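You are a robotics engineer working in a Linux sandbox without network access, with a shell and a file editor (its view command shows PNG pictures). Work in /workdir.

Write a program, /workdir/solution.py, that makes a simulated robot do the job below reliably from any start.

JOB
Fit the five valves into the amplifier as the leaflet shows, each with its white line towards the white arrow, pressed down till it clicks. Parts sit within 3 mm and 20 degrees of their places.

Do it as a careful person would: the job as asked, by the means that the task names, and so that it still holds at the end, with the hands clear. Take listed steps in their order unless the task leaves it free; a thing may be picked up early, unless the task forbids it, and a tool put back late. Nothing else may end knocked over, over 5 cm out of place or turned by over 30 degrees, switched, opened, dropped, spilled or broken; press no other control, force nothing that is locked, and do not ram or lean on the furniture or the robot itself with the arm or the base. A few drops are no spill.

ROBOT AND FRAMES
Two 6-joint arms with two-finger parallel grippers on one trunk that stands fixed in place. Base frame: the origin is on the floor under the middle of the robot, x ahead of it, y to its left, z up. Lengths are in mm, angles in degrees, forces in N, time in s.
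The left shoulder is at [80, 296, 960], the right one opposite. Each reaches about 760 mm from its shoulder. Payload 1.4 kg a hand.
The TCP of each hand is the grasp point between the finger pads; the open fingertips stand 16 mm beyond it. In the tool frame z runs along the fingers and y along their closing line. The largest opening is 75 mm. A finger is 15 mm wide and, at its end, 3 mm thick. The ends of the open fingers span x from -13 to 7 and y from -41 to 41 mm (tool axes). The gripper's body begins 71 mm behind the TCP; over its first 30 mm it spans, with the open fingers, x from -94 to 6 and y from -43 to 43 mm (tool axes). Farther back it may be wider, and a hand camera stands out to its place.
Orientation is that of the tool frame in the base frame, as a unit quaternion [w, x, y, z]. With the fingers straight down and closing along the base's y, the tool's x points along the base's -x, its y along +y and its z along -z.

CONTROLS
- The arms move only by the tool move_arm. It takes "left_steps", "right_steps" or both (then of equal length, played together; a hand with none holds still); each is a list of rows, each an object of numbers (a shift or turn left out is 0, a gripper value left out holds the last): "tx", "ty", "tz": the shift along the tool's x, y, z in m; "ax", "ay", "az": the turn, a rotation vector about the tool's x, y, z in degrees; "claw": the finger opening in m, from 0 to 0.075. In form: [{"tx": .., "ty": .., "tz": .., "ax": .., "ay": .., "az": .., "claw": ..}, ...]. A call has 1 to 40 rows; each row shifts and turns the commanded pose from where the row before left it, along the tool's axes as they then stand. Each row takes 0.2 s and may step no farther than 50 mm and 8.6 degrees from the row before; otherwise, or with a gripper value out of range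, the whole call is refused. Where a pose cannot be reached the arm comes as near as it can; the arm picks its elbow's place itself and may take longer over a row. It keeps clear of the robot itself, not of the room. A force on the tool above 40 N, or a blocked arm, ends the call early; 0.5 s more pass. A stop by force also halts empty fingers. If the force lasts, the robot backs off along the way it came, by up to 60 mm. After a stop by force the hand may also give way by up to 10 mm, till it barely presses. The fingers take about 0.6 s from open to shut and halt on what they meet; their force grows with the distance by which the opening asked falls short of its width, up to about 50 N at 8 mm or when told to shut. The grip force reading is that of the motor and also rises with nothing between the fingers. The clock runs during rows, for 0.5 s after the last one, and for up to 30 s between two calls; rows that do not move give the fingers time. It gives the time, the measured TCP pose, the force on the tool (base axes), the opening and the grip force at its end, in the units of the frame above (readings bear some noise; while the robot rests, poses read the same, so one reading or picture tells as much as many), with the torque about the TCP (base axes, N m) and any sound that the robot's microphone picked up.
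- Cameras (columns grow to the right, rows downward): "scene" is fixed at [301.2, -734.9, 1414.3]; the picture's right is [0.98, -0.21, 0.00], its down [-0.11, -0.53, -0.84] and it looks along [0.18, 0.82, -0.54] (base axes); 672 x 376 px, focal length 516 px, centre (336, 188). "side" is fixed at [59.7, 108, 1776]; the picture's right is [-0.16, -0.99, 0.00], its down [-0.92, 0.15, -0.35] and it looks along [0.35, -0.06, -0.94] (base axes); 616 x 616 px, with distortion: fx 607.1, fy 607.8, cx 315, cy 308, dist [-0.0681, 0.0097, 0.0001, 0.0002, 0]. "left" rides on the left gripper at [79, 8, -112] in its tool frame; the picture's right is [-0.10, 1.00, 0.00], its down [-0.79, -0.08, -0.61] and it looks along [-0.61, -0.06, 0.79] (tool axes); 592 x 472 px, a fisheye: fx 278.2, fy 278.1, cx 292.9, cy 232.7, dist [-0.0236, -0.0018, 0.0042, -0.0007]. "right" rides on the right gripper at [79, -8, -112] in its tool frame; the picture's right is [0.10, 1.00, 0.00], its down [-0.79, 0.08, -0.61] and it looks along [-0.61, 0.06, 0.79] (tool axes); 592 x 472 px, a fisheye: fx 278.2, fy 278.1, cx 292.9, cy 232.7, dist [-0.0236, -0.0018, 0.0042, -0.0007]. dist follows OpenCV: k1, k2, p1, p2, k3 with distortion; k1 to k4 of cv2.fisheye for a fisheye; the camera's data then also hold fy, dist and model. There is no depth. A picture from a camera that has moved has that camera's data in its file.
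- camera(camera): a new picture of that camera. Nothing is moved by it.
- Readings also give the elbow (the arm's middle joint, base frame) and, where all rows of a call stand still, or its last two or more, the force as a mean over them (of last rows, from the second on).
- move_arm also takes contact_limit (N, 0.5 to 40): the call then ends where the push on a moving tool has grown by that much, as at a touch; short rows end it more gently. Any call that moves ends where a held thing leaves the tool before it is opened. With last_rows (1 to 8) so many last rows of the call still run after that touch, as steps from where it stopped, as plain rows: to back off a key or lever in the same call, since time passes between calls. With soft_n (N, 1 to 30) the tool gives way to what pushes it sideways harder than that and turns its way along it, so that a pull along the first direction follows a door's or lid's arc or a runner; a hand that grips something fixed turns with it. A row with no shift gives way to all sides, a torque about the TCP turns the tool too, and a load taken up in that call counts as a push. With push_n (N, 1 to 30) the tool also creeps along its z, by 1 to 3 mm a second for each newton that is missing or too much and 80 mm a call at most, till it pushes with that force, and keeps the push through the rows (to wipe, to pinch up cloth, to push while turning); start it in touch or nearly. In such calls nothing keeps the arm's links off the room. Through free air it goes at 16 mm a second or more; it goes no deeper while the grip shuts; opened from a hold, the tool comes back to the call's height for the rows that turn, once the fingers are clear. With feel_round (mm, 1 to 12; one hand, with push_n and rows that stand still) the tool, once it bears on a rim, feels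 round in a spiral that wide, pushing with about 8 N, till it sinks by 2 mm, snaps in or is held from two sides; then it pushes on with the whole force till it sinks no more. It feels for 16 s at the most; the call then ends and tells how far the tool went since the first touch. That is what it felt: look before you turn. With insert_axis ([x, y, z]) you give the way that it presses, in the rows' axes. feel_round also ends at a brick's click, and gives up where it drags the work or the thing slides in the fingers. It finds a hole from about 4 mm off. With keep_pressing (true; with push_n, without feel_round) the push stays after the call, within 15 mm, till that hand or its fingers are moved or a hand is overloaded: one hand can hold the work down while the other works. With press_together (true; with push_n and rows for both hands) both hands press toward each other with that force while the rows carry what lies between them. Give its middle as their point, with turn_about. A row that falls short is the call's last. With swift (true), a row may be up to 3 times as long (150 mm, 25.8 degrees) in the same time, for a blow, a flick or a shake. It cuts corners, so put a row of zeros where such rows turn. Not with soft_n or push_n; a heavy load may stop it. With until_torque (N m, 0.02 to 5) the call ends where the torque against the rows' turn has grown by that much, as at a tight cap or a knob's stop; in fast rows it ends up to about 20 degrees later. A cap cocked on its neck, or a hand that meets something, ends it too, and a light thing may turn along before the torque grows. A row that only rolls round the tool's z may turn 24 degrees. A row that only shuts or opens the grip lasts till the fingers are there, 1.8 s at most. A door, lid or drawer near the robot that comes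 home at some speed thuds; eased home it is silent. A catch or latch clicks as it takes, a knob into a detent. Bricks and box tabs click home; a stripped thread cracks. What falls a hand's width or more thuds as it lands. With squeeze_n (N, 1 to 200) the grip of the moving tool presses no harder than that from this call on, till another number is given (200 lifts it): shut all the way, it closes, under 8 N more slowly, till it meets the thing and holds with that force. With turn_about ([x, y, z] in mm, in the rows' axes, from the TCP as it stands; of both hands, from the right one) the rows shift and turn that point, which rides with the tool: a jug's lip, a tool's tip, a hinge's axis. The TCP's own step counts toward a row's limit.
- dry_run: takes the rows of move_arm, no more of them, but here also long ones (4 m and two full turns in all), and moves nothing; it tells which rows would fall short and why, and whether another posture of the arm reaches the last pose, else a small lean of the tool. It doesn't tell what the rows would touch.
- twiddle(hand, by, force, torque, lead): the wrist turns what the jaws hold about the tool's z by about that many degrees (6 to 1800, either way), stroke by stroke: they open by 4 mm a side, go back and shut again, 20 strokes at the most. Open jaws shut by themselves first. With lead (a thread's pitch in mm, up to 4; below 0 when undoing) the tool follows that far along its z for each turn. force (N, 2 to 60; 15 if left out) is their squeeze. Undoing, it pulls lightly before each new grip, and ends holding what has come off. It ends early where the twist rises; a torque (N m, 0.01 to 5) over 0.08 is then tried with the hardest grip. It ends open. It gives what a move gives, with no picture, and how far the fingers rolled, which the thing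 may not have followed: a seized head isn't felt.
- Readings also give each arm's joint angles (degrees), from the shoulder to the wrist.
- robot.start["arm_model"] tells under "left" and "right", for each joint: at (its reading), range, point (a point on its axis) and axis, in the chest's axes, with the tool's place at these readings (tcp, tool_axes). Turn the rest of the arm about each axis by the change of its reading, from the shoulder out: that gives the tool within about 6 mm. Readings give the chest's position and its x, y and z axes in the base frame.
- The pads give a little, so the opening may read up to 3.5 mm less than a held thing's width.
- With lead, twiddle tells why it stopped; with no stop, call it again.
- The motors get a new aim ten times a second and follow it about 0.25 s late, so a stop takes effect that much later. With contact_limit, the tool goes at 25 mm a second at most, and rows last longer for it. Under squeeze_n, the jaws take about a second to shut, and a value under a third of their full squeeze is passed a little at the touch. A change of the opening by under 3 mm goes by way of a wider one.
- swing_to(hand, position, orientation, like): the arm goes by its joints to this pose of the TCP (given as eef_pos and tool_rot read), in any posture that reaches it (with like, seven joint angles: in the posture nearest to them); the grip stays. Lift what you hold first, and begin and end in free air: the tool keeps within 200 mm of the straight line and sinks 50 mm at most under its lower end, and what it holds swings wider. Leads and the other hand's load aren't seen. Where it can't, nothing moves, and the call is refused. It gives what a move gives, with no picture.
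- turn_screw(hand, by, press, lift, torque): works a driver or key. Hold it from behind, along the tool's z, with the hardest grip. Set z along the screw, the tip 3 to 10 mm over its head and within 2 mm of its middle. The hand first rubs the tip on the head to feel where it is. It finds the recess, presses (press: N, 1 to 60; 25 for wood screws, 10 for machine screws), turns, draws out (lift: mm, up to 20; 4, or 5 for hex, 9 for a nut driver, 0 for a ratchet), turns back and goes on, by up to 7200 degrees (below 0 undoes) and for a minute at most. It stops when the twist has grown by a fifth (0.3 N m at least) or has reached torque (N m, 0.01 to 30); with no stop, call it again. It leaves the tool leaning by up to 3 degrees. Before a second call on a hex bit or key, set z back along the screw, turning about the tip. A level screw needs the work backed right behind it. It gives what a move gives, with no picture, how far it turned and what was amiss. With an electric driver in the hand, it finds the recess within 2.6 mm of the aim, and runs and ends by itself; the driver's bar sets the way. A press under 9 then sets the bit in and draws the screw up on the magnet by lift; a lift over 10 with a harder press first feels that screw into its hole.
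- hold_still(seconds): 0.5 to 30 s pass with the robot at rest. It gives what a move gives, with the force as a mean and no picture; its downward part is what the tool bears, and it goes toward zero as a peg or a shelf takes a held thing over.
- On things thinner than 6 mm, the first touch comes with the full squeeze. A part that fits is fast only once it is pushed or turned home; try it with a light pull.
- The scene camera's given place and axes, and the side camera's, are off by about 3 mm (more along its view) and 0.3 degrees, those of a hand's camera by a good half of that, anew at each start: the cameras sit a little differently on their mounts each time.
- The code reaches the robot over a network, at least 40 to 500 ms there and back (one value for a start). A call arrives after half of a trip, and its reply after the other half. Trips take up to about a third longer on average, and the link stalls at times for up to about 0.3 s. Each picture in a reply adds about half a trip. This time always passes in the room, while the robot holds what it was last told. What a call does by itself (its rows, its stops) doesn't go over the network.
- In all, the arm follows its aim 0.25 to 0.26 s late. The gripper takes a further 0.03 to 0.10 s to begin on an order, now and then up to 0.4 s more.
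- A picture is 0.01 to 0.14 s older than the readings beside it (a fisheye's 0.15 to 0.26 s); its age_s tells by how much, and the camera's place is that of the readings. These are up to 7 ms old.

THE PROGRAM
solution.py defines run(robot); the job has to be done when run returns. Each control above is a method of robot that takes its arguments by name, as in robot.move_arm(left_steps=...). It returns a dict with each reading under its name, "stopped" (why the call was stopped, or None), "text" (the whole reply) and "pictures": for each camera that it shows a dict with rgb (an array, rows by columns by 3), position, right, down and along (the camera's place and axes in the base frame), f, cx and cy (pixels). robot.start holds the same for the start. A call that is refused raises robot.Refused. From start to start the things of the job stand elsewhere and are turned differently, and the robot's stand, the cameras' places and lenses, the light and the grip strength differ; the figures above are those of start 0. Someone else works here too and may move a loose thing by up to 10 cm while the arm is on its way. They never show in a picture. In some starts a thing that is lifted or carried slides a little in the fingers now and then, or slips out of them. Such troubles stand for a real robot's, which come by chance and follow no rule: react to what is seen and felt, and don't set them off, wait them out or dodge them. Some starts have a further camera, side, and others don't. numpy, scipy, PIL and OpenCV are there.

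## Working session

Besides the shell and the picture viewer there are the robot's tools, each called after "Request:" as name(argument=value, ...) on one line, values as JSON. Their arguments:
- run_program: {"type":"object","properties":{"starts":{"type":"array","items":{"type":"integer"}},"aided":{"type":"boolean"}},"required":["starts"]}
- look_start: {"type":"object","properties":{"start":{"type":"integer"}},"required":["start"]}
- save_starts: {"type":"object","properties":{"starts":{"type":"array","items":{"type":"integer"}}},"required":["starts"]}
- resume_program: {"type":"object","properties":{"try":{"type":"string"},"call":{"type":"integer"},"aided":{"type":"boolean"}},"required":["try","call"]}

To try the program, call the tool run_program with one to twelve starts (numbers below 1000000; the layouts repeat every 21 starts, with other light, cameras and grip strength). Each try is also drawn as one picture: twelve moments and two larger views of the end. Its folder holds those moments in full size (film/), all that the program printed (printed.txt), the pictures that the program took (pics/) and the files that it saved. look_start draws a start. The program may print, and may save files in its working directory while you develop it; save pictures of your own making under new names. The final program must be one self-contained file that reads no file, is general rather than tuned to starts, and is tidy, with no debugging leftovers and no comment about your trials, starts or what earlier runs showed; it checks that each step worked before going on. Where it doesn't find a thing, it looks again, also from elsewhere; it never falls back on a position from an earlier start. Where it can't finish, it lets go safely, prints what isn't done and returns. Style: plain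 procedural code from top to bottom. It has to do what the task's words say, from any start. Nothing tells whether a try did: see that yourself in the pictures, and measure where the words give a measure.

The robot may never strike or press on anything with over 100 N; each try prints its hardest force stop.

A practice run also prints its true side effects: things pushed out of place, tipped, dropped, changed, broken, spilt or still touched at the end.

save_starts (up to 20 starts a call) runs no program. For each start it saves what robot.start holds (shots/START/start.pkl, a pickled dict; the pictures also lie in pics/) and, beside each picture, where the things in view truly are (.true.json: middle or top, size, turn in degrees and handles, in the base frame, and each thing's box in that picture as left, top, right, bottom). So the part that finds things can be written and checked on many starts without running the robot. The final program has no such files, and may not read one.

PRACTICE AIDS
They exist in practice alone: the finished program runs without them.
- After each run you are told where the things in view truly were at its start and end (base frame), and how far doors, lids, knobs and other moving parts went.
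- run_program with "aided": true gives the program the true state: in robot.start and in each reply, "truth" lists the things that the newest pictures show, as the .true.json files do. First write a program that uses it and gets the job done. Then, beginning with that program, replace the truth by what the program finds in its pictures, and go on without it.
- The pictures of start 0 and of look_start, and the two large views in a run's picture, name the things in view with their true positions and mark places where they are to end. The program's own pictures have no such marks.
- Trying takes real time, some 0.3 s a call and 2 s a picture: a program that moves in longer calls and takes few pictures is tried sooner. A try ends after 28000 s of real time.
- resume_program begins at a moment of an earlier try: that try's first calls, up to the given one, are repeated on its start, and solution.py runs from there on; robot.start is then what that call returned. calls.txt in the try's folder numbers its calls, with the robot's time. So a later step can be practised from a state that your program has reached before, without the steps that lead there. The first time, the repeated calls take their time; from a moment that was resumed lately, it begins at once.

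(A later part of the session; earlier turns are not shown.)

```bash
cd /workdir; cat src/c_picture.py src/d_valve.py
```

```text
# ---------------------------------------------------------------- pictures

def project(cam, points):
    d = (points - cam["p"]) @ cam["R"]
    r = np.hypot(d[..., 0], d[..., 1]) + 1e-9
    t = np.arctan2(r, d[..., 2])
    k, t2 = cam["k"], np.minimum(t * t, 2.0)
    scale = t * (1 + t2 * (k[0] + t2 * (k[1] + t2 * (k[2] + t2 * k[3])))) / r
    return d[..., :2] * scale[..., None] * cam["f"] + cam["c"]


def sample(image, uv):
    """The image's values at pixel positions (rows of them); zero outside."""
    uv = uv.astype(np.float32)
    return np.concatenate([cv2.remap(image, uv[i:i + 30000], None, cv2.INTER_LINEAR)
                           for i in range(0, len(uv), 30000)])


def blur(image, sigma):
    return cv2.GaussianBlur(image, (0, 0), sigma)


def slopes(image):
    return np.dstack([cv2.Scharr(image, cv2.CV_32F, 1, 0), cv2.Scharr(image, cv2.CV_32F, 0, 1)]) / 32


def moved(cam, shift, turn, about):
    Q = spin(turn)
    return dict(cam, p=Q @ (cam["p"] - about) + about + shift, R=Q @ cam["R"])


def finger_points(opening, side, steps):
    """Points along the four edges of a finger, in the tool frame."""
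    return np.array([(x, side * (opening / 2 + y), 16 - 64 * s) for s in np.linspace(0, 1, steps)
                     for x in (7 - 3 * s, -13 - 52 * s) for y in (0, 3 + 27 * s)])


def develop(picture, tcp, rot, opening):
    """A camera record with the maps that the models are fitted to."""
    u, _, v = np.linalg.svd(np.array([picture["right"], picture["down"], picture["along"]], float).T)
    cam = dict(p=np.array(picture["position"], float), R=u @ v, k=picture["dist"], tcp=tcp,
               f=np.array([picture["f"], picture["fy"]]), c=np.array([picture["cx"], picture["cy"]]))
    rgb = blur(picture["rgb"].astype(np.float32), 0.6)
    free = np.zeros(rgb.shape[:2], np.uint8)
    cv2.circle(free, [int(x) for x in cam["c"]], 292, 1, -1)
    body = [(x, y, z) for x in (-94, 6) for y in np.linspace(-75, 75, 7) for z in (-71, -110)]
    for part in (finger_points(opening, 1, 5), finger_points(opening, -1, 5), np.array(body)):
        cv2.fillConvexPoly(free, cv2.convexHull(project(cam, part @ rot.T + tcp).astype(np.int32)), 0)
    cam["free"] = cv2.erode(free, np.ones((3, 3)), borderValue=0).astype(np.float32)
    cam["clear"] = cv2.erode(cam["free"], np.ones((7, 7)))
    cam["grey"] = rgb.mean(2)
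    cam["light"] = np.log(cam["grey"] + 12)
    cam["warmth"] = blur((rgb[..., 0] - rgb[..., 2]) / (rgb[..., 0] + rgb[..., 2] + 10), 0.5)
    cam["warmth"] -= np.median(cam["warmth"][(free == 0) & (cam["grey"] > 20)])  # the hand itself is neutral grey
    # Edge strength by direction, as a doubled angle, so that an edge counts whichever side is brighter.
    level = ((cam["grey"] + 12) / blur(cam["grey"] + 12, 2.0))[..., None]
    g = np.stack([slopes(cam["light"]) * level, 3.5 * slopes(cam["warmth"]) * level ** 2])
    energy = (g ** 2).sum((0, 3))
    field = np.dstack([(g[..., 0] ** 2 - g[..., 1] ** 2).sum(0), 2 * (g[..., 0] * g[..., 1]).sum(0)])
    cam["edges"] = field * (cam["free"] / (energy * 0.5 + blur(energy, 2.0) + 0.03 ** 2))[..., None]
    return cam


def from_above(cam, image, low, high, z, step):
    """The image laid on a level plane: rows along x, columns along y."""
    x, y = np.meshgrid(np.arange(low[0], high[0], step), np.arange(low[1], high[1], step), indexing="ij")
    return sample(image, project(cam, np.dstack([x, y, np.full(x.shape, z)])))


# ---------------------------------------------------------------- the amplifier

def on_amp(amp, local):
    """Base-frame points from points given by the row of sockets (x back, y along it, z as in the base)."""
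    return np.asarray(local, float) @ rz(amp["yaw"]).T + (*amp["xy"], 0)


def socket_top(amp, index):
    return on_amp(amp, (0, SOCKET_Y[index], RING[ORDER[index]][0]))


def amp_edges(amp, eye):
    """Rows of (point, direction along the edge, direction to its brighter side) seen from the eye."""
    def arc(centre, radius, angles, sign):
        return np.hstack([centre + radius * heading(angles), heading(angles + 90), sign * heading(angles)])

    def segment(a, b, n, bright):
        a, b = np.array(a), np.array(b)
        along = np.linspace(0.2, 0.8, n)[:, None] * (b - a)
        return np.hstack([a + along, np.tile([*unit(b - a), *bright], (n, 1))])

    eye = (eye - (*amp["xy"], 0)) @ rz(amp["yaw"])
    rows = [segment((-38.5, -195, 809.5), (-38.5, 195, 809.5), 24, (0, 0, -1))]
    for i, y in enumerate(SOCKET_Y):
        top, outer, bore = RING[ORDER[i]]
        facing = bearing(eye - (0, y, 0))
        rows.append(arc((0, y, CHASSIS), outer, facing + np.arange(-75, 76, 15), -1))
        if i >= amp["filled"]:
            rows.append(arc((0, y, top), outer, facing + np.arange(0, 360, 15), -1))
            rows.append(arc((0, y, top), bore, facing + np.arange(0, 360, 20), 1))
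        tip, left, right = (-18.4, y, CHASSIS), (-34.3, y + 5.3, CHASSIS), (-34.3, y - 5.3, CHASSIS)
        rows += [segment(tip, left, 5, (0, -1, 0)), segment(tip, right, 5, (0, 1, 0)),
                 segment(left, right, 3, (1, 0, 0))]
    rows, turn = np.vstack(rows), rz(amp["yaw"]).T
    return on_amp(amp, rows[:, :3]), rows[:, 3:6] @ turn, rows[:, 6:] @ turn


def edge_normals(cam, points, along, bright):
    uv = project(cam, points)
    normal = unit(project(cam, points + 0.1 * along) - uv)[:, ::-1] * (-1, 1)
    return uv, normal * np.sign(((project(cam, points + 0.1 * bright) - uv) * normal).sum(1))[:, None]


def register(cam, amp, reach=20):
    """The camera, moved to where the amplifier's edges say it is, and the share of them that fit."""
    model = amp_edges(amp, cam["p"])
    uv, normal = edge_normals(cam, *model)
    seen = sample(cam["free"], uv[None])[0] > 0.99
    if seen.sum() < 60:
        return cam, 0.0
    model, uv, normal = [m[seen] for m in model], uv[seen], normal[seen]
    g = slopes(cam["light"])
    g = blur(g / (np.linalg.norm(g, axis=2, keepdims=True) + 0.04), 1.2) * cam["free"][..., None]
    shifts, middle, best = np.mgrid[-reach:reach:1.5, -reach:reach:1.5].reshape(2, -1).T, uv.mean(0), -np.inf
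    for roll in np.arange(-1, 1.1, 0.25 if reach > 20 else 1) * reach / 10:
        for size in 1 + np.arange(-1, 1.1, 0.5 if reach > 20 else 1) * reach / 800:
            posed = middle + size * (uv - middle) @ rz(roll)[:2, :2]
            match = np.einsum("spk,pk->s", sample(g, posed[::2] + shifts[:, None]), normal[::2])
            if match.max() > best:
                best, target = match.max(), posed + shifts[match.argmax()]
    weight, x = np.ones(len(uv)), np.zeros(6)

    def misfit(x):
        off = project(moved(cam, x[:3], x[3:], cam["tcp"]), model[0]) - target
        return np.r_[(off * normal).sum(1) * weight, x[:3] / 12, x[3:] / 3]

    x = least_squares(misfit, x).x
    for search in (4, 3, 2, 1.5, 1.5):
        uv, normal = edge_normals(moved(cam, x[:3], x[3:], cam["tcp"]), *model)
        steps = np.arange(-search - 1.5, search + 1.51, 0.25)
        profile = sample(cam["grey"], uv[:, None] + steps[:, None] * normal[:, None])
        rise, steps = profile[:, 4:] - profile[:, :-4], steps[2:-2]
        peak = (rise * np.exp(-0.5 * (steps / (search + 0.5)) ** 2)).argmax(1)
        height = rise[np.arange(len(uv)), peak]
        top = (np.maximum(rise - 0.6 * height[:, None], 0) + 1e-9) * (np.abs(steps - steps[peak, None]) <= 1.25)
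        target, weight = uv + normal * (top @ steps / top.sum(1))[:, None], height > 4
        x = least_squares(misfit, x, loss="cauchy", f_scale=0.2 + 0.2 * search, max_nfev=12).x
    fitted = dict(moved(cam, x[:3], x[3:], cam["tcp"]), tcp=cam["tcp"] + x[:3], share=seen.mean())
    return fitted, np.mean(weight & (np.abs(misfit(x)[:-6]) < 0.6))


def spot_amp(cam):
    """Search a picture for the row of five white rings."""
    low, best = np.array([350.0, -450.0]), (-1, None)
    plan = from_above(cam, cam["light"], low, (850, 300), 821, 2)
    plan = np.minimum(cv2.morphologyEx(plan, cv2.MORPH_TOPHAT, np.ones((7, 7))), 0.5)
    plan *= from_above(cam, cam["free"], low, (850, 300), 821, 2)
    for yaw in range(-40, 41, 4):
        for size in (0.88, 0.92, 0.96, 1, 1.04, 1.08, 1.12):
            pattern = np.zeros((141, 141), np.float32)
            for y, kind in zip(SOCKET_Y, ORDER):
                centre = [int(round(v)) for v in 70 + size * y / 2 * heading(yaw + 90)[1::-1]]
                for radius, value in ((RING[kind][1] + 8, -0.4), (RING[kind][1], 1.2), (RING[kind][2] - 1, -1)):
                    cv2.circle(pattern, centre, int(round(size * radius / 2)), value, -1)
            match = cv2.filter2D(plan, -1, pattern / np.abs(pattern).sum())
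            if match.max() > best[0]:
                xy = low + 2 * np.array(np.unravel_index(match.argmax(), match.shape))
                best = (match.max(), dict(xy=xy, yaw=float(yaw), filled=0))
    return best[1]



# ---------------------------------------------------------------- valves in pictures

def outline_samples(kind, spacing):
    """Rows of (height, radius, slope of the radius) along a valve's outlines, and of (height, radius, angle)
    along the near halves of its rims."""
    sides, rims = [], []
    for line in SHAPE[kind]["outlines"]:
        for (z0, r0), (z1, r1) in zip(line, line[1:]):
            n = max(1, round(np.hypot(z1 - z0, r1 - r0) / spacing))
            sides += [(z0 + s * (z1 - z0), r0 + s * (r1 - r0), (r1 - r0) / (z1 - z0)) for s in (np.arange(n) + 0.5) / n]
    for z, r in SHAPE[kind]["rims"]:
        rims += [(z, r, a) for a in np.linspace(-1.3, 1.3, round(3.5 * r / spacing))]
    return np.array(sides), np.array(rims)


def body_edges(cam, kind, feet, axes, spacing):
    """Points on a valve's edges, the edges' directions there and whether they show, for many poses at once."""
    sides, rims = outline_samples(kind, spacing)
    height = ((cam["p"] - feet) * axes).sum(1, keepdims=True)
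    level = cam["p"] - feet - height * axes
    towards, feet, axes = unit(level)[:, None], feet[:, None], axes[:, None]
    cosine = (sides[:, 1] + sides[:, 2] * (height - sides[:, 0])) / np.linalg.norm(level, axis=1, keepdims=True)
    edge = np.arccos(np.clip(cosine, -1, 1))
    angle = np.hstack([edge, -edge, np.tile(rims[:, 2], (len(feet), 1))])[..., None]
    z, r, slope = np.vstack([sides, sides, rims]).T[..., None]
    out = np.cos(angle) * towards + np.sin(angle) * np.cross(axes, towards)
    points, n = feet + z * axes + r * out, 2 * len(sides)
    along = np.hstack([np.cross(out - slope * axes, points - cam["p"])[:, :n], np.cross(axes, out[:, n:])])
    return points, unit(along), np.hstack([np.abs(cosine) < 1] * 2 + [np.ones((len(feet), len(rims)))])


def line_edges(kind, feet, axes, lines):
    """The same for the sides and ends of the white line."""
    low, high, radius, half = SHAPE[kind]["line"]
    rows = [(z, y, 1) for z in np.linspace(low + 1.5, high - 1.5, 10) for y in (-half, half)]
    rows += [(z, y, 0) for z in ((low, low) if kind == "small" else (low, high)) for y in (-half / 2, 0, half / 2)]
    z, y, upright = np.array(rows).T[..., None]
    axes, across = axes[:, None], np.cross(axes, lines)[:, None]
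    points = (feet + radius * lines)[:, None] + z * axes + y * across
    return points, upright * axes + (1 - upright) * across, np.ones(points.shape[:2])


def edge_match(cam, field, points, along):
    """Where points lie in the picture, and how well it shows edges of the given directions there."""
    uv = project(cam, points)
    e, (x, y) = sample(field, uv), np.moveaxis(unit(project(cam, points + 0.1 * along) - uv), -1, 0)
    return uv, e[..., 0] * (y * y - x * x) - e[..., 1] * 2 * x * y


def fit_valve(cam, kind, foot, axis, spread, lean, line=None, effort=1.0):
    """The foot, axis and line near a guess that fit the picture best, and how well. spread (mm) and lean
    (degrees) hold, as three rows each, the directions in which the guess may be off, and by how much."""
    random, middle = np.random.default_rng(0), 0.6 * SHAPE[kind]["height"]
    mean, scatter, lines = np.zeros(7), np.eye(7), None
    for count, softness in [(1500, 1.6), (400, 1.2), (300, 0.8)] + [(200, 0.6)] * 2 + [(150, 0.5)] * 7:
        x = mean + random.standard_normal((int(effort * count), 7)) @ scatter
        axes = unit(axis + np.cross(np.radians(x[:, 3:6] @ lean), axis))
        feet = foot + middle * (axis - axes) + x[:, :3] @ spread
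        edges = [body_edges(cam, kind, feet, axes, 2.5)]
        if line is not None:
            lines = unit(np.cross(np.cross(axes, line + 0.1 * x[:, 6:] * np.cross(axis, line)), axes))
            edges.append(line_edges(kind, feet, axes, lines))
        points, along, shown = map(np.hstack, zip(*edges))
        uv, match = edge_match(cam, blur(cam["edges"], softness), points, along)
        clear = sample(cam["clear"], uv.mean(0)[None])
        score = (match * shown * clear).sum(1) / max(clear.sum(), 0.5 * clear.size)
        best = np.argsort(0.002 * (x ** 2).sum(1) - score)[:20]
        mean = x[best[:8]].mean(0)
        scatter = np.linalg.cholesky(1.3 * np.cov(x[best].T) + 0.15 * scatter.T @ scatter).T
    return feet[best[:8]].mean(0), unit(axes[best[:8]].mean(0)), line if line is None else unit(lines[best[:8]].mean(0)), score[best[0]]


def line_evidence(cam, kind, foot, axis):
    """Directions all round a valve, and how much the picture speaks for the white line running along each."""
    low, high, radius, half = SHAPE[kind]["line"]
    lines, evidence = heading(np.arange(0, 360, 2)) @ align(UP, axis).T, 0
    side = [(z, radius) for z in np.linspace(low + 2, high - 2, 8)]
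    for path, weight in ((np.array(side), 1), (np.array(SHAPE[kind]["stripe"]), 0.5)):
        (z, r), (dz, dr) = path.T[..., None], unit(np.gradient(path, axis=0)).T[..., None]
        points, normals = foot + z * axis + r * lines[:, None], dz * lines[:, None] - dr * axis
        aside = (half + 1.6) * np.cross(axis, lines)[:, None]
        left, centre, right = [sample(cam["light"], project(cam, points + s * aside)) for s in (-1, 0, 1)]
        shown = np.clip(((normals * unit(cam["p"] - points)).sum(2) - 0.25) / 0.3, 0, 1) * sample(cam["clear"], project(cam, points))
        contrast = np.clip(centre - 0.7 * np.maximum(left, right) - 0.3 * np.minimum(left, right), -0.1, 0.6)
        evidence = evidence + weight * (shown * (contrast - 0.08)).mean(1)
    return lines, np.mean([np.roll(evidence, i) for i in range(-2, 3)], 0)


def wrong_colour(cam, kind, foot, axis):
    """By how much the base and the grey plates of a supposed valve are off their colours."""
    excess = 0
    for heights, (low, high) in (((15, 28), SHAPE[kind]["tint"]), ((38, SHAPE[kind]["height"] - 8), (-0.13, 0.14))):
        centres = foot + np.linspace(*heights, 8)[:, None, None] * axis
        points = centres + 0.7 * SHAPE[kind]["radius"] * heading(np.arange(0, 360, 45)) @ align(UP, axis).T
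        facing = ((points - centres) * (cam["p"] - foot)).sum(2) > 0
        warmth = np.median(sample(cam["warmth"], project(cam, points))[facing])
        excess += max(0, low - warmth, warmth - high)
    return excess


def resting_feet(kind, places, axis):
    """The feet of valves that stand or lie with their middles over places."""
    floor, half = floor_at(places), SHAPE[kind]["height"] / 2
    level = np.where(floor == RACK_TOP, RACK_SEAT, floor) + half if axis[2] > 0.7 else floor + SHAPE[kind]["lying"][0]
    return np.c_[places, level] - half * axis


def lying_axes(kind, directions):
    return unit(heading(np.array(directions)) + np.tan(np.radians(SHAPE[kind]["lying"][1])) * UP)


def rough_scores(cam, kind, feet, axis):
    points, along, shown = body_edges(cam, kind, feet, np.tile(axis, (len(feet), 1)), 6)
    return (edge_match(cam, blur(cam["edges"], 1.6), points, along)[1] * shown).mean(1)


def fit_resting(cam, kind, foot, axis, effort=1.0):
    """Fit a valve that stands or lies still, within a few millimetres; the camera's height may be a little off."""
    ray = unit(foot + axis * SHAPE[kind]["height"] / 2 - cam["p"])
    spread, lean = np.array([(2.5, 0, 0), (0, 2.5, 0), 4 * ray]), np.diag((1, 1, 0 if axis[2] > 0.7 else 4))
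    foot, axis, _, score = fit_valve(cam, kind, foot, axis, spread, lean, None, effort)
    return dict(kind=kind, foot=foot, axis=axis, score=score - 0.8 * wrong_colour(cam, kind, foot, axis))


def spot_valves(cam, kind, places):
    """The likeliest poses, standing or lying, of a kind of valve at any of the places."""
    greyness, found = (blur(cam["warmth"], 12) - blur(cam["warmth"], 2.5) + 1) * cam["clear"], []
    for axes, budget in ((UP[None], 3000), (lying_axes(kind, range(0, 360, 10)), 600)):
        middles = resting_feet(kind, places, axes[0]) + axes[0] * SHAPE[kind]["height"] / 2
        chosen = places[np.argsort(-sample(greyness, project(cam, middles)[:, None])[:, 0])[:budget]]
        scores = np.array([rough_scores(cam, kind, resting_feet(kind, chosen, axis), axis) for axis in axes])
        for _ in range(3 if len(axes) == 1 else 4):
            way, i = np.unravel_index(scores.argmax(), scores.shape)
            found.append(fit_resting(cam, kind, resting_feet(kind, chosen[i:i + 1], axes[way])[0], axes[way], effort=0.35))
            scores[np.ix_(axes @ axes[way] > 0, np.linalg.norm(chosen - chosen[i], axis=1) < 20)] = -1
    return [dict(valve, cam=cam) for valve in found if valve["score"] > 0.3]


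def covers(cam, valve, point):
    """Whether a point lies within a valve's outline in the picture."""
    shape = SHAPE[valve["kind"]]
    centres = valve["foot"] + np.linspace(10, shape["height"] - 10, 12)[:, None] * valve["axis"] - cam["p"]
    return np.linalg.norm(np.cross(centres, unit(point - cam["p"])), axis=1).min() < shape["radius"] + 5


def agreed_valves(sightings, known):
    """Add to the known valves those on which the sightings from several places agree best."""
    def support(a):
        alike = [b for b in sightings if b["kind"] == a["kind"] and a["axis"] @ b["axis"] > 0.9
                 and np.linalg.norm(middle(a) - middle(b)) < 22]
        votes = sum(b["score"] - (0.28 if standing(a) else 0.32) for b in alike) + 0.1 * a["score"]
        return votes * (0.7 if a["kind"] == "small" else 1)

    valves = list(known)
    while True:
        sightings = [s for s in sightings if sum(v["kind"] == s["kind"] for v in valves) < ORDER.count(s["kind"])
                     and not any(covers(s["cam"], v, middle(s)) or np.linalg.norm(middle(v) - middle(s)) < 28 for v in valves)]
        best = max(sightings, key=support, default=None)
        if best is None or support(best) < 0.13:
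            return valves
        valves.append(dict(kind=best["kind"], foot=best["foot"], axis=best["axis"], line=None, sure=False, seated=False))


def spot_rack(cams):
    """Search pictures for the rack: a board of light wood."""
    low, high = np.array([200.0, -450.0]), (850, 650)
    plans = np.array([[from_above(cam, image, low, high, RACK_TOP, 4) for image in
                       (cam["clear"], cam["light"] + 3 * np.minimum(cam["warmth"], 0.23))] for cam in cams])
    plan = (plans[:, 0] * plans[:, 1]).sum(0) / (plans[:, 0].sum(0) + 1e-6)
    plan = np.where(plans[:, 0].sum(0) > 0.5, plan, np.median(plan[plan > 0])).astype(np.float32)
    (x, y), best = np.mgrid[-140:141:4, -140:141:4], (0.2, None)
    for yaw in range(-90, 90, 2):
        c, s, _ = heading(yaw)
        out = np.maximum(np.abs(c * x + s * y) - 75, np.abs(c * y - s * x) - 95)
        inner, outer = (out < 0) & (out > -25), (out > 0) & (out < 20)
        match = cv2.filter2D(plan, -1, inner / inner.sum() - outer / outer.sum())
        if match.max() > best[0]:
            best = (match.max(), dict(xy=low + 4 * np.array(np.unravel_index(match.argmax(), match.shape)), yaw=yaw))
    return best[1]
```

```bash
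cd /workdir; cat src/e_plan.py src/f_see.py
```

```text
# ---------------------------------------------------------------- planning

AZIMUTHS, TILTS = np.arange(-180, 180, 10), (20, 25, 30, 35, 40, 45, 50, 55, 60)
SPOTS = [(x, y) for x in (-120, -175) for y in (-70, 10, 90)]  # free table in front of the sockets
HANDLING = 8  # the cost of setting a valve down and picking it up again


def standing(valve):
    return valve["axis"][2] > 0.7


def middle(valve):
    return valve["foot"] + valve["axis"] * SHAPE[valve["kind"]]["height"] / 2


def floor_at(places):
    """The height of what a valve would rest on at places: the table, the rack or the chassis."""
    floor = np.full(len(places), TABLE)
    for thing, centre, half, top in ((JOB["rack"], (0, 0), (75, 95), RACK_TOP), (JOB["amp"], (22, 0), (62, 125), CHASSIS)):
        if thing:
            floor[np.all(np.abs((places - thing["xy"]) @ rz(thing["yaw"])[:2, :2] - centre) < half, 1)] = top
    return floor


def obstacles(without=None, stray=0):
    """Rounded blocks standing on the table, as rows of (x, y, yaw, half length, half width, rounding, top).
    Loose valves are widened by stray, in case they have been moved."""
    rows = [(0, 0, 0, 135, 380, 0, 900)]
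    if JOB["amp"]:
        for x, half_x, half_y, top in ((22, 76, 126, 825), (70, 28, 126, 872), (330, 180, 230, 1080)):
            rows.append((*on_amp(JOB["amp"], (x, 0, 0))[:2], JOB["amp"]["yaw"], half_x, half_y, 0, top))
    if JOB["rack"]:
        rows.append((*JOB["rack"]["xy"], JOB["rack"]["yaw"], 75, 95, 0, RACK_TOP))
    for valve in JOB["valves"]:
        if valve is not without and all(valve is not arm["load"] for arm in JOB["arms"]):
            height, radius = SHAPE[valve["kind"]]["height"], SHAPE[valve["kind"]]["radius"]
            half, top = (0, valve["foot"][2] + height - 3) if standing(valve) else (height / 2 - 8, middle(valve)[2] + radius)
            rows.append((*middle(valve)[:2], bearing(valve["axis"]), half, 0, radius + stray * (not valve["seated"]), top))
    return np.array(rows, float)


def hand_points(arm, opening):
    """The hand as rows of (x, y, z, radius) in the tool frame."""
    fingers = np.vstack([finger_points(opening, side, 6) for side in (1, -1)])
    body = [(x, y, z, 5) for x in (-90, -65, -40, -20, 2) for z, half in ((-75, 60), (-105, 72))
            for y in np.linspace(-half, half, 7)]
    camera = [(x, 8 * SIDE[arm["hand"]], -118, 20 if x == 79 else 12) for x in (25, 50, 79)]
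    return np.vstack([np.c_[fingers, np.zeros(len(fingers))], body, camera, (-44, 0, -166, 45)])


def load_points(arm):
    if arm["load"] is None:
        return np.zeros((0, 4))
    shape, (foot, axis, _) = SHAPE[arm["load"]["kind"]], arm["grasp"]
    return np.array([(*(foot + z * axis), shape["radius"]) for z in np.linspace(10, shape["height"] - 10, 5)])


def clearance(points, p, R, things):
    """The least gap between balls that ride with a pose and the table or the things on it."""
    x, y, z = (points[:, :3] @ R.T + p).T[..., None]
    x, y, (c, s, _) = x - things[:, 0], y - things[:, 1], heading(things[:, 2]).T
    beside = np.hypot(np.maximum(np.abs(c * x + s * y) - things[:, 3], 0),
                      np.maximum(np.abs(c * y - s * x) - things[:, 4], 0)) - things[:, 5]
    gap = np.hypot(np.maximum(beside, 0), np.maximum(z - things[:, 6], 0)).min(1)
    return min((gap - points[:, 3]).min(), 6 + 3 * (z[:, 0] - points[:, 3] - TABLE).min())


def pose_cost(arm, p, R, opening, things, least=7):
    """How awkward a pose is for joints and surroundings; infinite where it cannot be taken."""
    room = margin(joints_for(arm, p, R))
    if room >= 10:
        room = min(room, margin(joints_for(arm, p + 30 * UP, R)) + 3)
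    gap = clearance(hand_points(arm, opening), p, R, things) if room >= 10 else -1
    return np.inf if gap < least else (max(0, 24 - room) / 8) ** 2 + (max(0, least + 15 - gap) / 8) ** 2


def open_width(kind):
    return min(75, SHAPE[kind]["width"] + 36)


def upright_costs(kind, foot, things, socket=False):
    """The cost of holding an upright valve at a place, by arm, tilt and azimuth."""
    p, costs = foot + SHAPE[kind]["grip"] * UP, np.zeros((2, len(TILTS), len(AZIMUTHS)))
    for a, t, z in np.ndindex(costs.shape):
        arm, R = JOB["arms"][a], tool(AZIMUTHS[z], TILTS[t])
        if socket:
            # The camera must face the white line, and the soft wrist needs room to lean into the push.
            aside = abs(wrap(AZIMUTHS[z] - JOB["amp"]["yaw"]))
            cost = pose_cost(arm, p, R, SHAPE[kind]["width"] + 6, things, least=0.5) if aside <= 55 else np.inf
            if cost < np.inf:
                aim = leaning(arm, joints_for(arm, p, R), -15 * UP)
                bend = np.linalg.norm(spin_of(forward(arm["hand"], aim)[1] @ R.T))
                cost += (max(0, bend - 14) / 2) ** 2 + (max(0, aside - 30) / 10) ** 2 if margin(aim) > 8 else np.inf
            costs[a, t, z] = cost + (max(0, 32 - TILTS[t]) / 8) ** 2
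        else:
            costs[a, t, z] = pose_cost(arm, p, R, open_width(kind), things) + ((TILTS[t] - 42) / 20) ** 2
    return costs


def free_spots(things, radius):
    spots = [on_amp(JOB["amp"], (x, y, TABLE)) for x, y in SPOTS]
    return [foot for foot in spots if clearance(np.array([(0, 0, 25, 0)]), foot, np.eye(3), things) > radius]


def onward_costs(places):
    """The cost of the best way on for a valve in the hand, by arm, tilt, lacking turn and azimuth."""
    best = np.min([costs for _, costs in places], 0)
    return np.min([np.roll(best, (turn, -turn), (2, 3)) for turn in range(len(AZIMUTHS))], 0)


def routes(valve, index):
    """Where an upright valve can go next, the socket first, each place with the cost of all the rest
    of the way: by arm, tilt, the turn that the valve still lacks there, and the hand's azimuth."""
    things, kind, seat = obstacles(valve), valve["kind"], socket_top(JOB["amp"], index)
    arrive = upright_costs(kind, np.r_[seat[:2], CHASSIS], things, socket=True)
    places = [(seat, arrive[:, :, None] + np.where(np.arange(len(AZIMUTHS)) == 0, 0, np.inf)[:, None])]
    spots = [(foot, upright_costs(kind, foot, things)[:, :, None]) for foot in free_spots(things, 35)]
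    for _ in range(3):
        onward, places = onward_costs(places), places[:1]
        for foot, costs in spots:
            rest = np.minimum((costs + onward).min((0, 1, 3)), 200)
            rest += np.clip(np.maximum(np.roll(rest, 1), np.roll(rest, -1)) - rest, 0, 10) / 2
            places.append((foot, HANDLING + costs + rest[:, None]))
    return places


def lacking_turn(line):
    """The steps of azimuth by which a white line has to be turned to face the arrow."""
    return round((JOB["amp"]["yaw"] + 180 - bearing(line)) / 10) % len(AZIMUTHS)


def plan_upright(valve, places):
    """The cost, arm and tool attitude for picking up a standing valve."""
    onward = np.minimum(onward_costs(places)[:, :, lacking_turn(valve["line"])], 300)
    costs = upright_costs(valve["kind"], valve["foot"], obstacles(valve)) + onward
    a, t, z = np.unravel_index(costs.argmin(), costs.shape)
    return costs.min(), JOB["arms"][a], tool(AZIMUTHS[z], TILTS[t])


def plan_carry(arm, places):
    """Which of the places the held valve goes to upright, and the way its line is to face there."""
    _, axis, line = arm["grasp"]
    R, n = true_pose(arm)[1], len(AZIMUTHS)
    R = align(R @ axis, UP) @ R
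    a, t = int(arm["hand"] == "right"), np.argmin(np.abs(np.degrees(np.arccos(-R[2, 2])) - TILTS))
    z, lacking = round((bearing(R[:, 1]) + 90) / 10), lacking_turn(R @ line)
    cost, turn, i = min((costs[a, t, (lacking - turn) % n, (z + turn) % n], turn, i)
                        for i, (_, costs) in enumerate(places) for turn in range(n))
    return (i, heading(bearing(R @ line) + 10 * turn)) if cost < np.inf else (None, None)


def grip_point(valve):
    p = valve["foot"] + valve["axis"] * SHAPE[valve["kind"]]["grip"]
    if not standing(valve):
        p += (23 - SHAPE[valve["kind"]]["lying"][0]) * UP
    return p


def plan_lying(valve):
    """The cost, arm and tool attitude for picking up a lying valve, and where to lay it down again, as
    (middle, direction), if no hand can take it where it lies in the one way that lets it be stood up."""
    things, kind = obstacles(valve), valve["kind"]
    ahead = SHAPE[kind]["grip"] - SHAPE[kind]["height"] / 2

    def cost(arm, centre, direction, flip, tilt):
        floor = floor_at(centre[None, :2])[0]
        p, higher = np.r_[(centre + ahead * heading(direction))[:2], floor + 23], things[things[:, 6] > floor + 15]
        return pose_cost(arm, p, tool(direction + flip, tilt), open_width(kind), higher, least=6) + (tilt / 40) ** 2

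    beds = [(min(max(cost(arm, foot, direction + off, 0, -30) for off in (-8, 8)) for arm in JOB["arms"]), i, direction, foot)
            for i, foot in enumerate(free_spots(things, 65)) for direction in AZIMUTHS]
    beds = sorted(bed for bed in beds if bed[0] < np.inf)[:40]
    options, here = [(np.inf, None, None, None)], (middle(valve), bearing(valve["axis"]))
    for arm in JOB["arms"]:
        options.append((cost(arm, *here, 0, -30), arm, tool(here[1], -30), None))
        for flip in (0, 180):
            for tilt in range(-30, 50, 8):
                first = cost(arm, *here, flip, tilt) + HANDLING
                options += [(first + cost(arm, foot, direction, flip, tilt) + rest, arm, tool(here[1] + flip, tilt), (foot, direction))
                            for rest, _, direction, foot in beds if first < np.inf]
    return min(options, key=lambda option: option[0])


def view_pose(arm, target, azimuth, distance, tilt):
    """A pose near the wanted one from which the hand's camera has the target in the clear part of its picture."""
    things, options = obstacles(), []
    for turn in range(-90, 91, 10):
        for lean in range(-14, 22, 7):
            R = tool(azimuth + turn, tilt + lean)
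            p = target - R @ ((79, 0, -112) + distance * np.array([-0.26, 0, 0.966]))
            cost = pose_cost(arm, p, R, 75, things, least=12) + (turn / 15) ** 2 + (lean / 7) ** 2
            options.append((cost, p, R))
    cost, p, R = min(options, key=lambda option: option[0])
    return (p, R) if cost < np.inf else None


# ---------------------------------------------------------------- looking

def other(arm):
    return JOB["arms"][arm["hand"] == "left"]


def picture_of(arm):
    picture = JOB["robot"].camera(camera=arm["hand"])["pictures"][arm["hand"]]
    (p0, R0), (p, R) = read_pose(arm), true_pose(arm)
    cam = develop(picture, p0, R0, reading(arm, "gripper_width"))
    return dict(moved(cam, p - p0, spin_of(R @ R0.T), p0), tcp=p, placed=False)


def place_camera(arm, cam):
    """With the amplifier in view, correct the camera's and the hand's pose by it, and note the sighting."""
    amp = JOB["amp"]
    if np.linalg.norm(cam["p"] - socket_top(amp, 2)) > 420:
        return cam
    fitted, quality = register(cam, amp, 15 if arm["shift"].any() else 35 if len(arm["sightings"]) > 1 else 60)
    if quality < 0.5 or (len(arm["sightings"]) > 2 and np.linalg.norm(fitted["tcp"] - cam["tcp"]) > 25):
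        return cam
    arm["shift"] = arm["shift"] + fitted["tcp"] - cam["tcp"]
    arm["twist"] = fitted["R"] @ cam["R"].T @ arm["twist"]
    if fitted["share"] > 0.55:
        q, (p, R), back = read_joints(arm), true_pose(arm), rz(-amp["yaw"])
        arm["sightings"] = [s for s in arm["sightings"] if np.abs(s[0] - q).max() > 8]
        arm["sightings"].append((q, back @ (p - (*amp["xy"], 0)), back @ R))
    return dict(fitted, placed=True)


def look(arm):
    return place_camera(arm, picture_of(arm))


def look_at(arm, target, azimuth, distance, tilt):
    """Take the hand to a view of the target; None if it cannot get there."""
    if JOB["amp"]:
        calibrate()
    pose = view_pose(arm, target, azimuth, distance, tilt)
    if pose is None or not park(other(arm)) or not travel(arm, *pose):
        return None
    return look(arm) if JOB["amp"] else picture_of(arm)


def find_amp():
    """Find the sockets with the right hand's camera, then learn from them where both hands really are."""
    left, right = JOB["arms"]
    for x, y, azimuth in ((580, -100, 15), (540, -160, 0), (640, -60, 25), (520, 0, 40), (600, -260, 0), (460, -100, 15)):
        JOB["amp"], right["sightings"] = None, []
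        right.update(offsets=np.zeros(9), shift=np.zeros(3), twist=np.eye(3))
        cam = look_at(right, np.array([x, y, 820.0]), azimuth, 310, 25)
        if cam is None:
            continue
        JOB["amp"] = spot_amp(cam)
        if place_camera(right, cam)["placed"] and right["sightings"]:
            break
    else:
        return False
    for arm, socket, azimuth, distance, tilt in ((right, 2, 35, 240, 45), (right, 2, -10, 260, 35), (left, 1, -30, 290, 30),
                                                 (left, 1, -50, 240, 45), (left, 1, -10, 270, 42)):
        look_at(arm, socket_top(JOB["amp"], socket), JOB["amp"]["yaw"] + azimuth, distance, tilt)
    return all(arm["sightings"] for arm in JOB["arms"])


def survey():
    """Look over the table from several places for the rack and the valves that are not yet seated."""
    left, right = JOB["arms"]
    views = [(left, 20, 230, -20), (left, 20, 430, 10), (left, -140, 430, -15), (left, -140, 230, 10), (right, -130, 40, 20)]
    grid = np.mgrid[-270:220:4, -330:640:4].reshape(2, -1).T
    grid = grid[(grid[:, 0] < np.where(np.abs(grid[:, 1]) < 135, 30, 140)) | (grid[:, 1] > 230)]
    seated, cams, sightings = [valve for valve in JOB["valves"] if valve["seated"]], [], []
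    for turn in (0, 25, -25):
        fresh = [look_at(arm, on_amp(JOB["amp"], (x, y, 790)), JOB["amp"]["yaw"] + azimuth + turn, 350, 25)
                 for arm, x, y, azimuth in views + [(right, -80, -150, 0), (left, -40, 80, -35)] * bool(turn)]
        fresh = [cam for cam in fresh if cam]
        cams += fresh
        JOB["rack"] = spot_rack(cams) if cams else None
        places = on_amp(JOB["amp"], np.c_[grid, np.full(len(grid), 790)])
        for cam in fresh:
            for kind in set(ORDER[len(seated):]):
                sightings += spot_valves(cam, kind, places[np.linalg.norm(places - cam["p"], axis=1) < 480, :2])
        valves = agreed_valves(sightings, seated)
        if len(valves) == len(ORDER):
            break
    JOB.update(valves=valves, surveyed=True)


def see_valve(cam, valve, reach):
    """Find a resting valve again within reach of where it was, and its white line if that is plain to see."""
    kind, half = valve["kind"], SHAPE[valve["kind"]]["height"] / 2
    shifts = np.mgrid[-reach:reach + 1:2, -reach:reach + 1:2, 0:1].reshape(3, -1).T
    axes = UP[None] if standing(valve) else lying_axes(kind, bearing(valve["axis"]) + np.arange(-12, 13, 6))
    scores = np.array([rough_scores(cam, kind, middle(valve) - half * axis + shifts, axis) for axis in axes])
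    way, i = np.unravel_index((scores - 0.0015 * np.linalg.norm(shifts, axis=1)).argmax(), scores.shape)
    found = fit_resting(cam, kind, middle(valve) - half * axes[way] + shifts[i], axes[way])
    if found["score"] < 0.29:
        return False
    valve.update(foot=found["foot"], axis=found["axis"])
    lines, evidence = line_evidence(cam, kind, valve["foot"], valve["axis"])
    if evidence.max() > SHAPE[kind]["plain"]:
        valve.update(line=lines[evidence.argmax()], sure=True)
    return True


def in_plain_view(cam, valve):
    points = valve["foot"] + np.linspace(0, SHAPE[valve["kind"]]["height"], 5)[:, None] * valve["axis"]
    return (np.linalg.norm(middle(valve) - cam["p"]) < 330 and sample(cam["clear"], project(cam, points)[None]).min() > 0.99
            and not any(covers(cam, v, point) for v in JOB["valves"] if v is not valve for point in points))


def inspect(arm, valve, azimuth):
    """Take a close look at a valve and its neighbours; False if they are not where they were."""
    for turn in (0, 30, -30):
        cam = look_at(arm, middle(valve), azimuth + turn, 215, 38 - abs(turn) / 3)
        if cam and see_valve(cam, valve, 24):
            break
    else:
        return False
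    others = [v for v in JOB["valves"] if v is not valve and not v["seated"] and in_plain_view(cam, v)]
    if not all([see_valve(cam, v, 20) for v in others]) and not JOB["surveyed"]:
        return False
    if not valve["sure"]:
        # The line faces away, so it is looked for from above, where it runs over the top.
        lines, evidence = line_evidence(cam, valve["kind"], valve["foot"], valve["axis"])
        evidence = 0.3 * evidence - 0.15 * np.maximum(lines @ unit(cam["p"] - middle(valve)), 0.4)
        above = standing(valve) and look_at(arm, valve["foot"] + SHAPE[valve["kind"]]["grip"] * UP, azimuth, 190, 5)
        if above and see_valve(above, valve, 16):
            evidence += line_evidence(above, valve["kind"], valve["foot"], valve["axis"])[1]
        valve["line"] = lines[evidence.argmax()]
    return True


def holding(arm):
    return arm["load"] is not None and reading(arm, "gripper_width") > 0.5 * SHAPE[arm["load"]["kind"]]["width"]


def held_pose(arm):
    p, R = true_pose(arm)
    foot, axis, line = arm["grasp"]
    return p + R @ foot, R @ axis, R @ line


def note_grasp(arm, foot, axis, line):
    p, R = true_pose(arm)
    arm["grasp"] = ((foot - p) @ R, axis @ R, unit(line - (line @ axis) * axis) @ R)


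def see_load(arm):
    """Measure how the valve sits in the fingers, where it may have slid; False if it is not seen there."""
    if not holding(arm):
        return False
    cam, kind = look(arm), arm["load"]["kind"]
    (foot, axis, line), (x, y, z) = held_pose(arm), true_pose(arm)[1].T
    towards = unit(np.cross(np.cross(axis, cam["p"] - foot), axis))
    fits = [fit_valve(cam, kind, foot, axis, np.array([x * slide, y * 1.5, z * slide]), np.array([x, y * tip, z]),
                      line if line @ towards > 0.4 else None) for slide, tip in ((1.5, 2), (6, 8))]
    foot, axis, fitted_line, score = fits[int(fits[1][3] > fits[0][3] + 0.02)]
    if score < 0.24:
        return False
    lines, evidence = line_evidence(cam, kind, foot, axis)
    if evidence.max() > SHAPE[kind]["plain"]:
        line, arm["load"]["sure"] = lines[evidence.argmax()], True
    elif kind != "small" and line @ towards > 0.75:
        line, arm["load"]["sure"] = -line, False
    note_grasp(arm, foot, axis, fitted_line if fitted_line is not None and fitted_line @ line > 0.98 else line)
    return True


def sits_home(arm, valve):
    """Whether a valve that has been let go is seen to stand right down in its socket, turned the right way."""
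    verdict = True
    for turn in (None, 0, 25):
        cam = look(arm) if turn is None else look_at(arm, middle(valve), JOB["amp"]["yaw"] + turn, 200, 40)
        if cam and cam["placed"]:
            foot, _, line, score = fit_valve(cam, valve["kind"], valve["foot"], UP, np.diag((0.6, 0.6, 3)), np.eye(3), valve["line"])
            verdict = score > 0.25 and foot[2] < CHASSIS + 3 and line @ valve["line"] > 0.95
            if verdict:
                break
    return verdict
```

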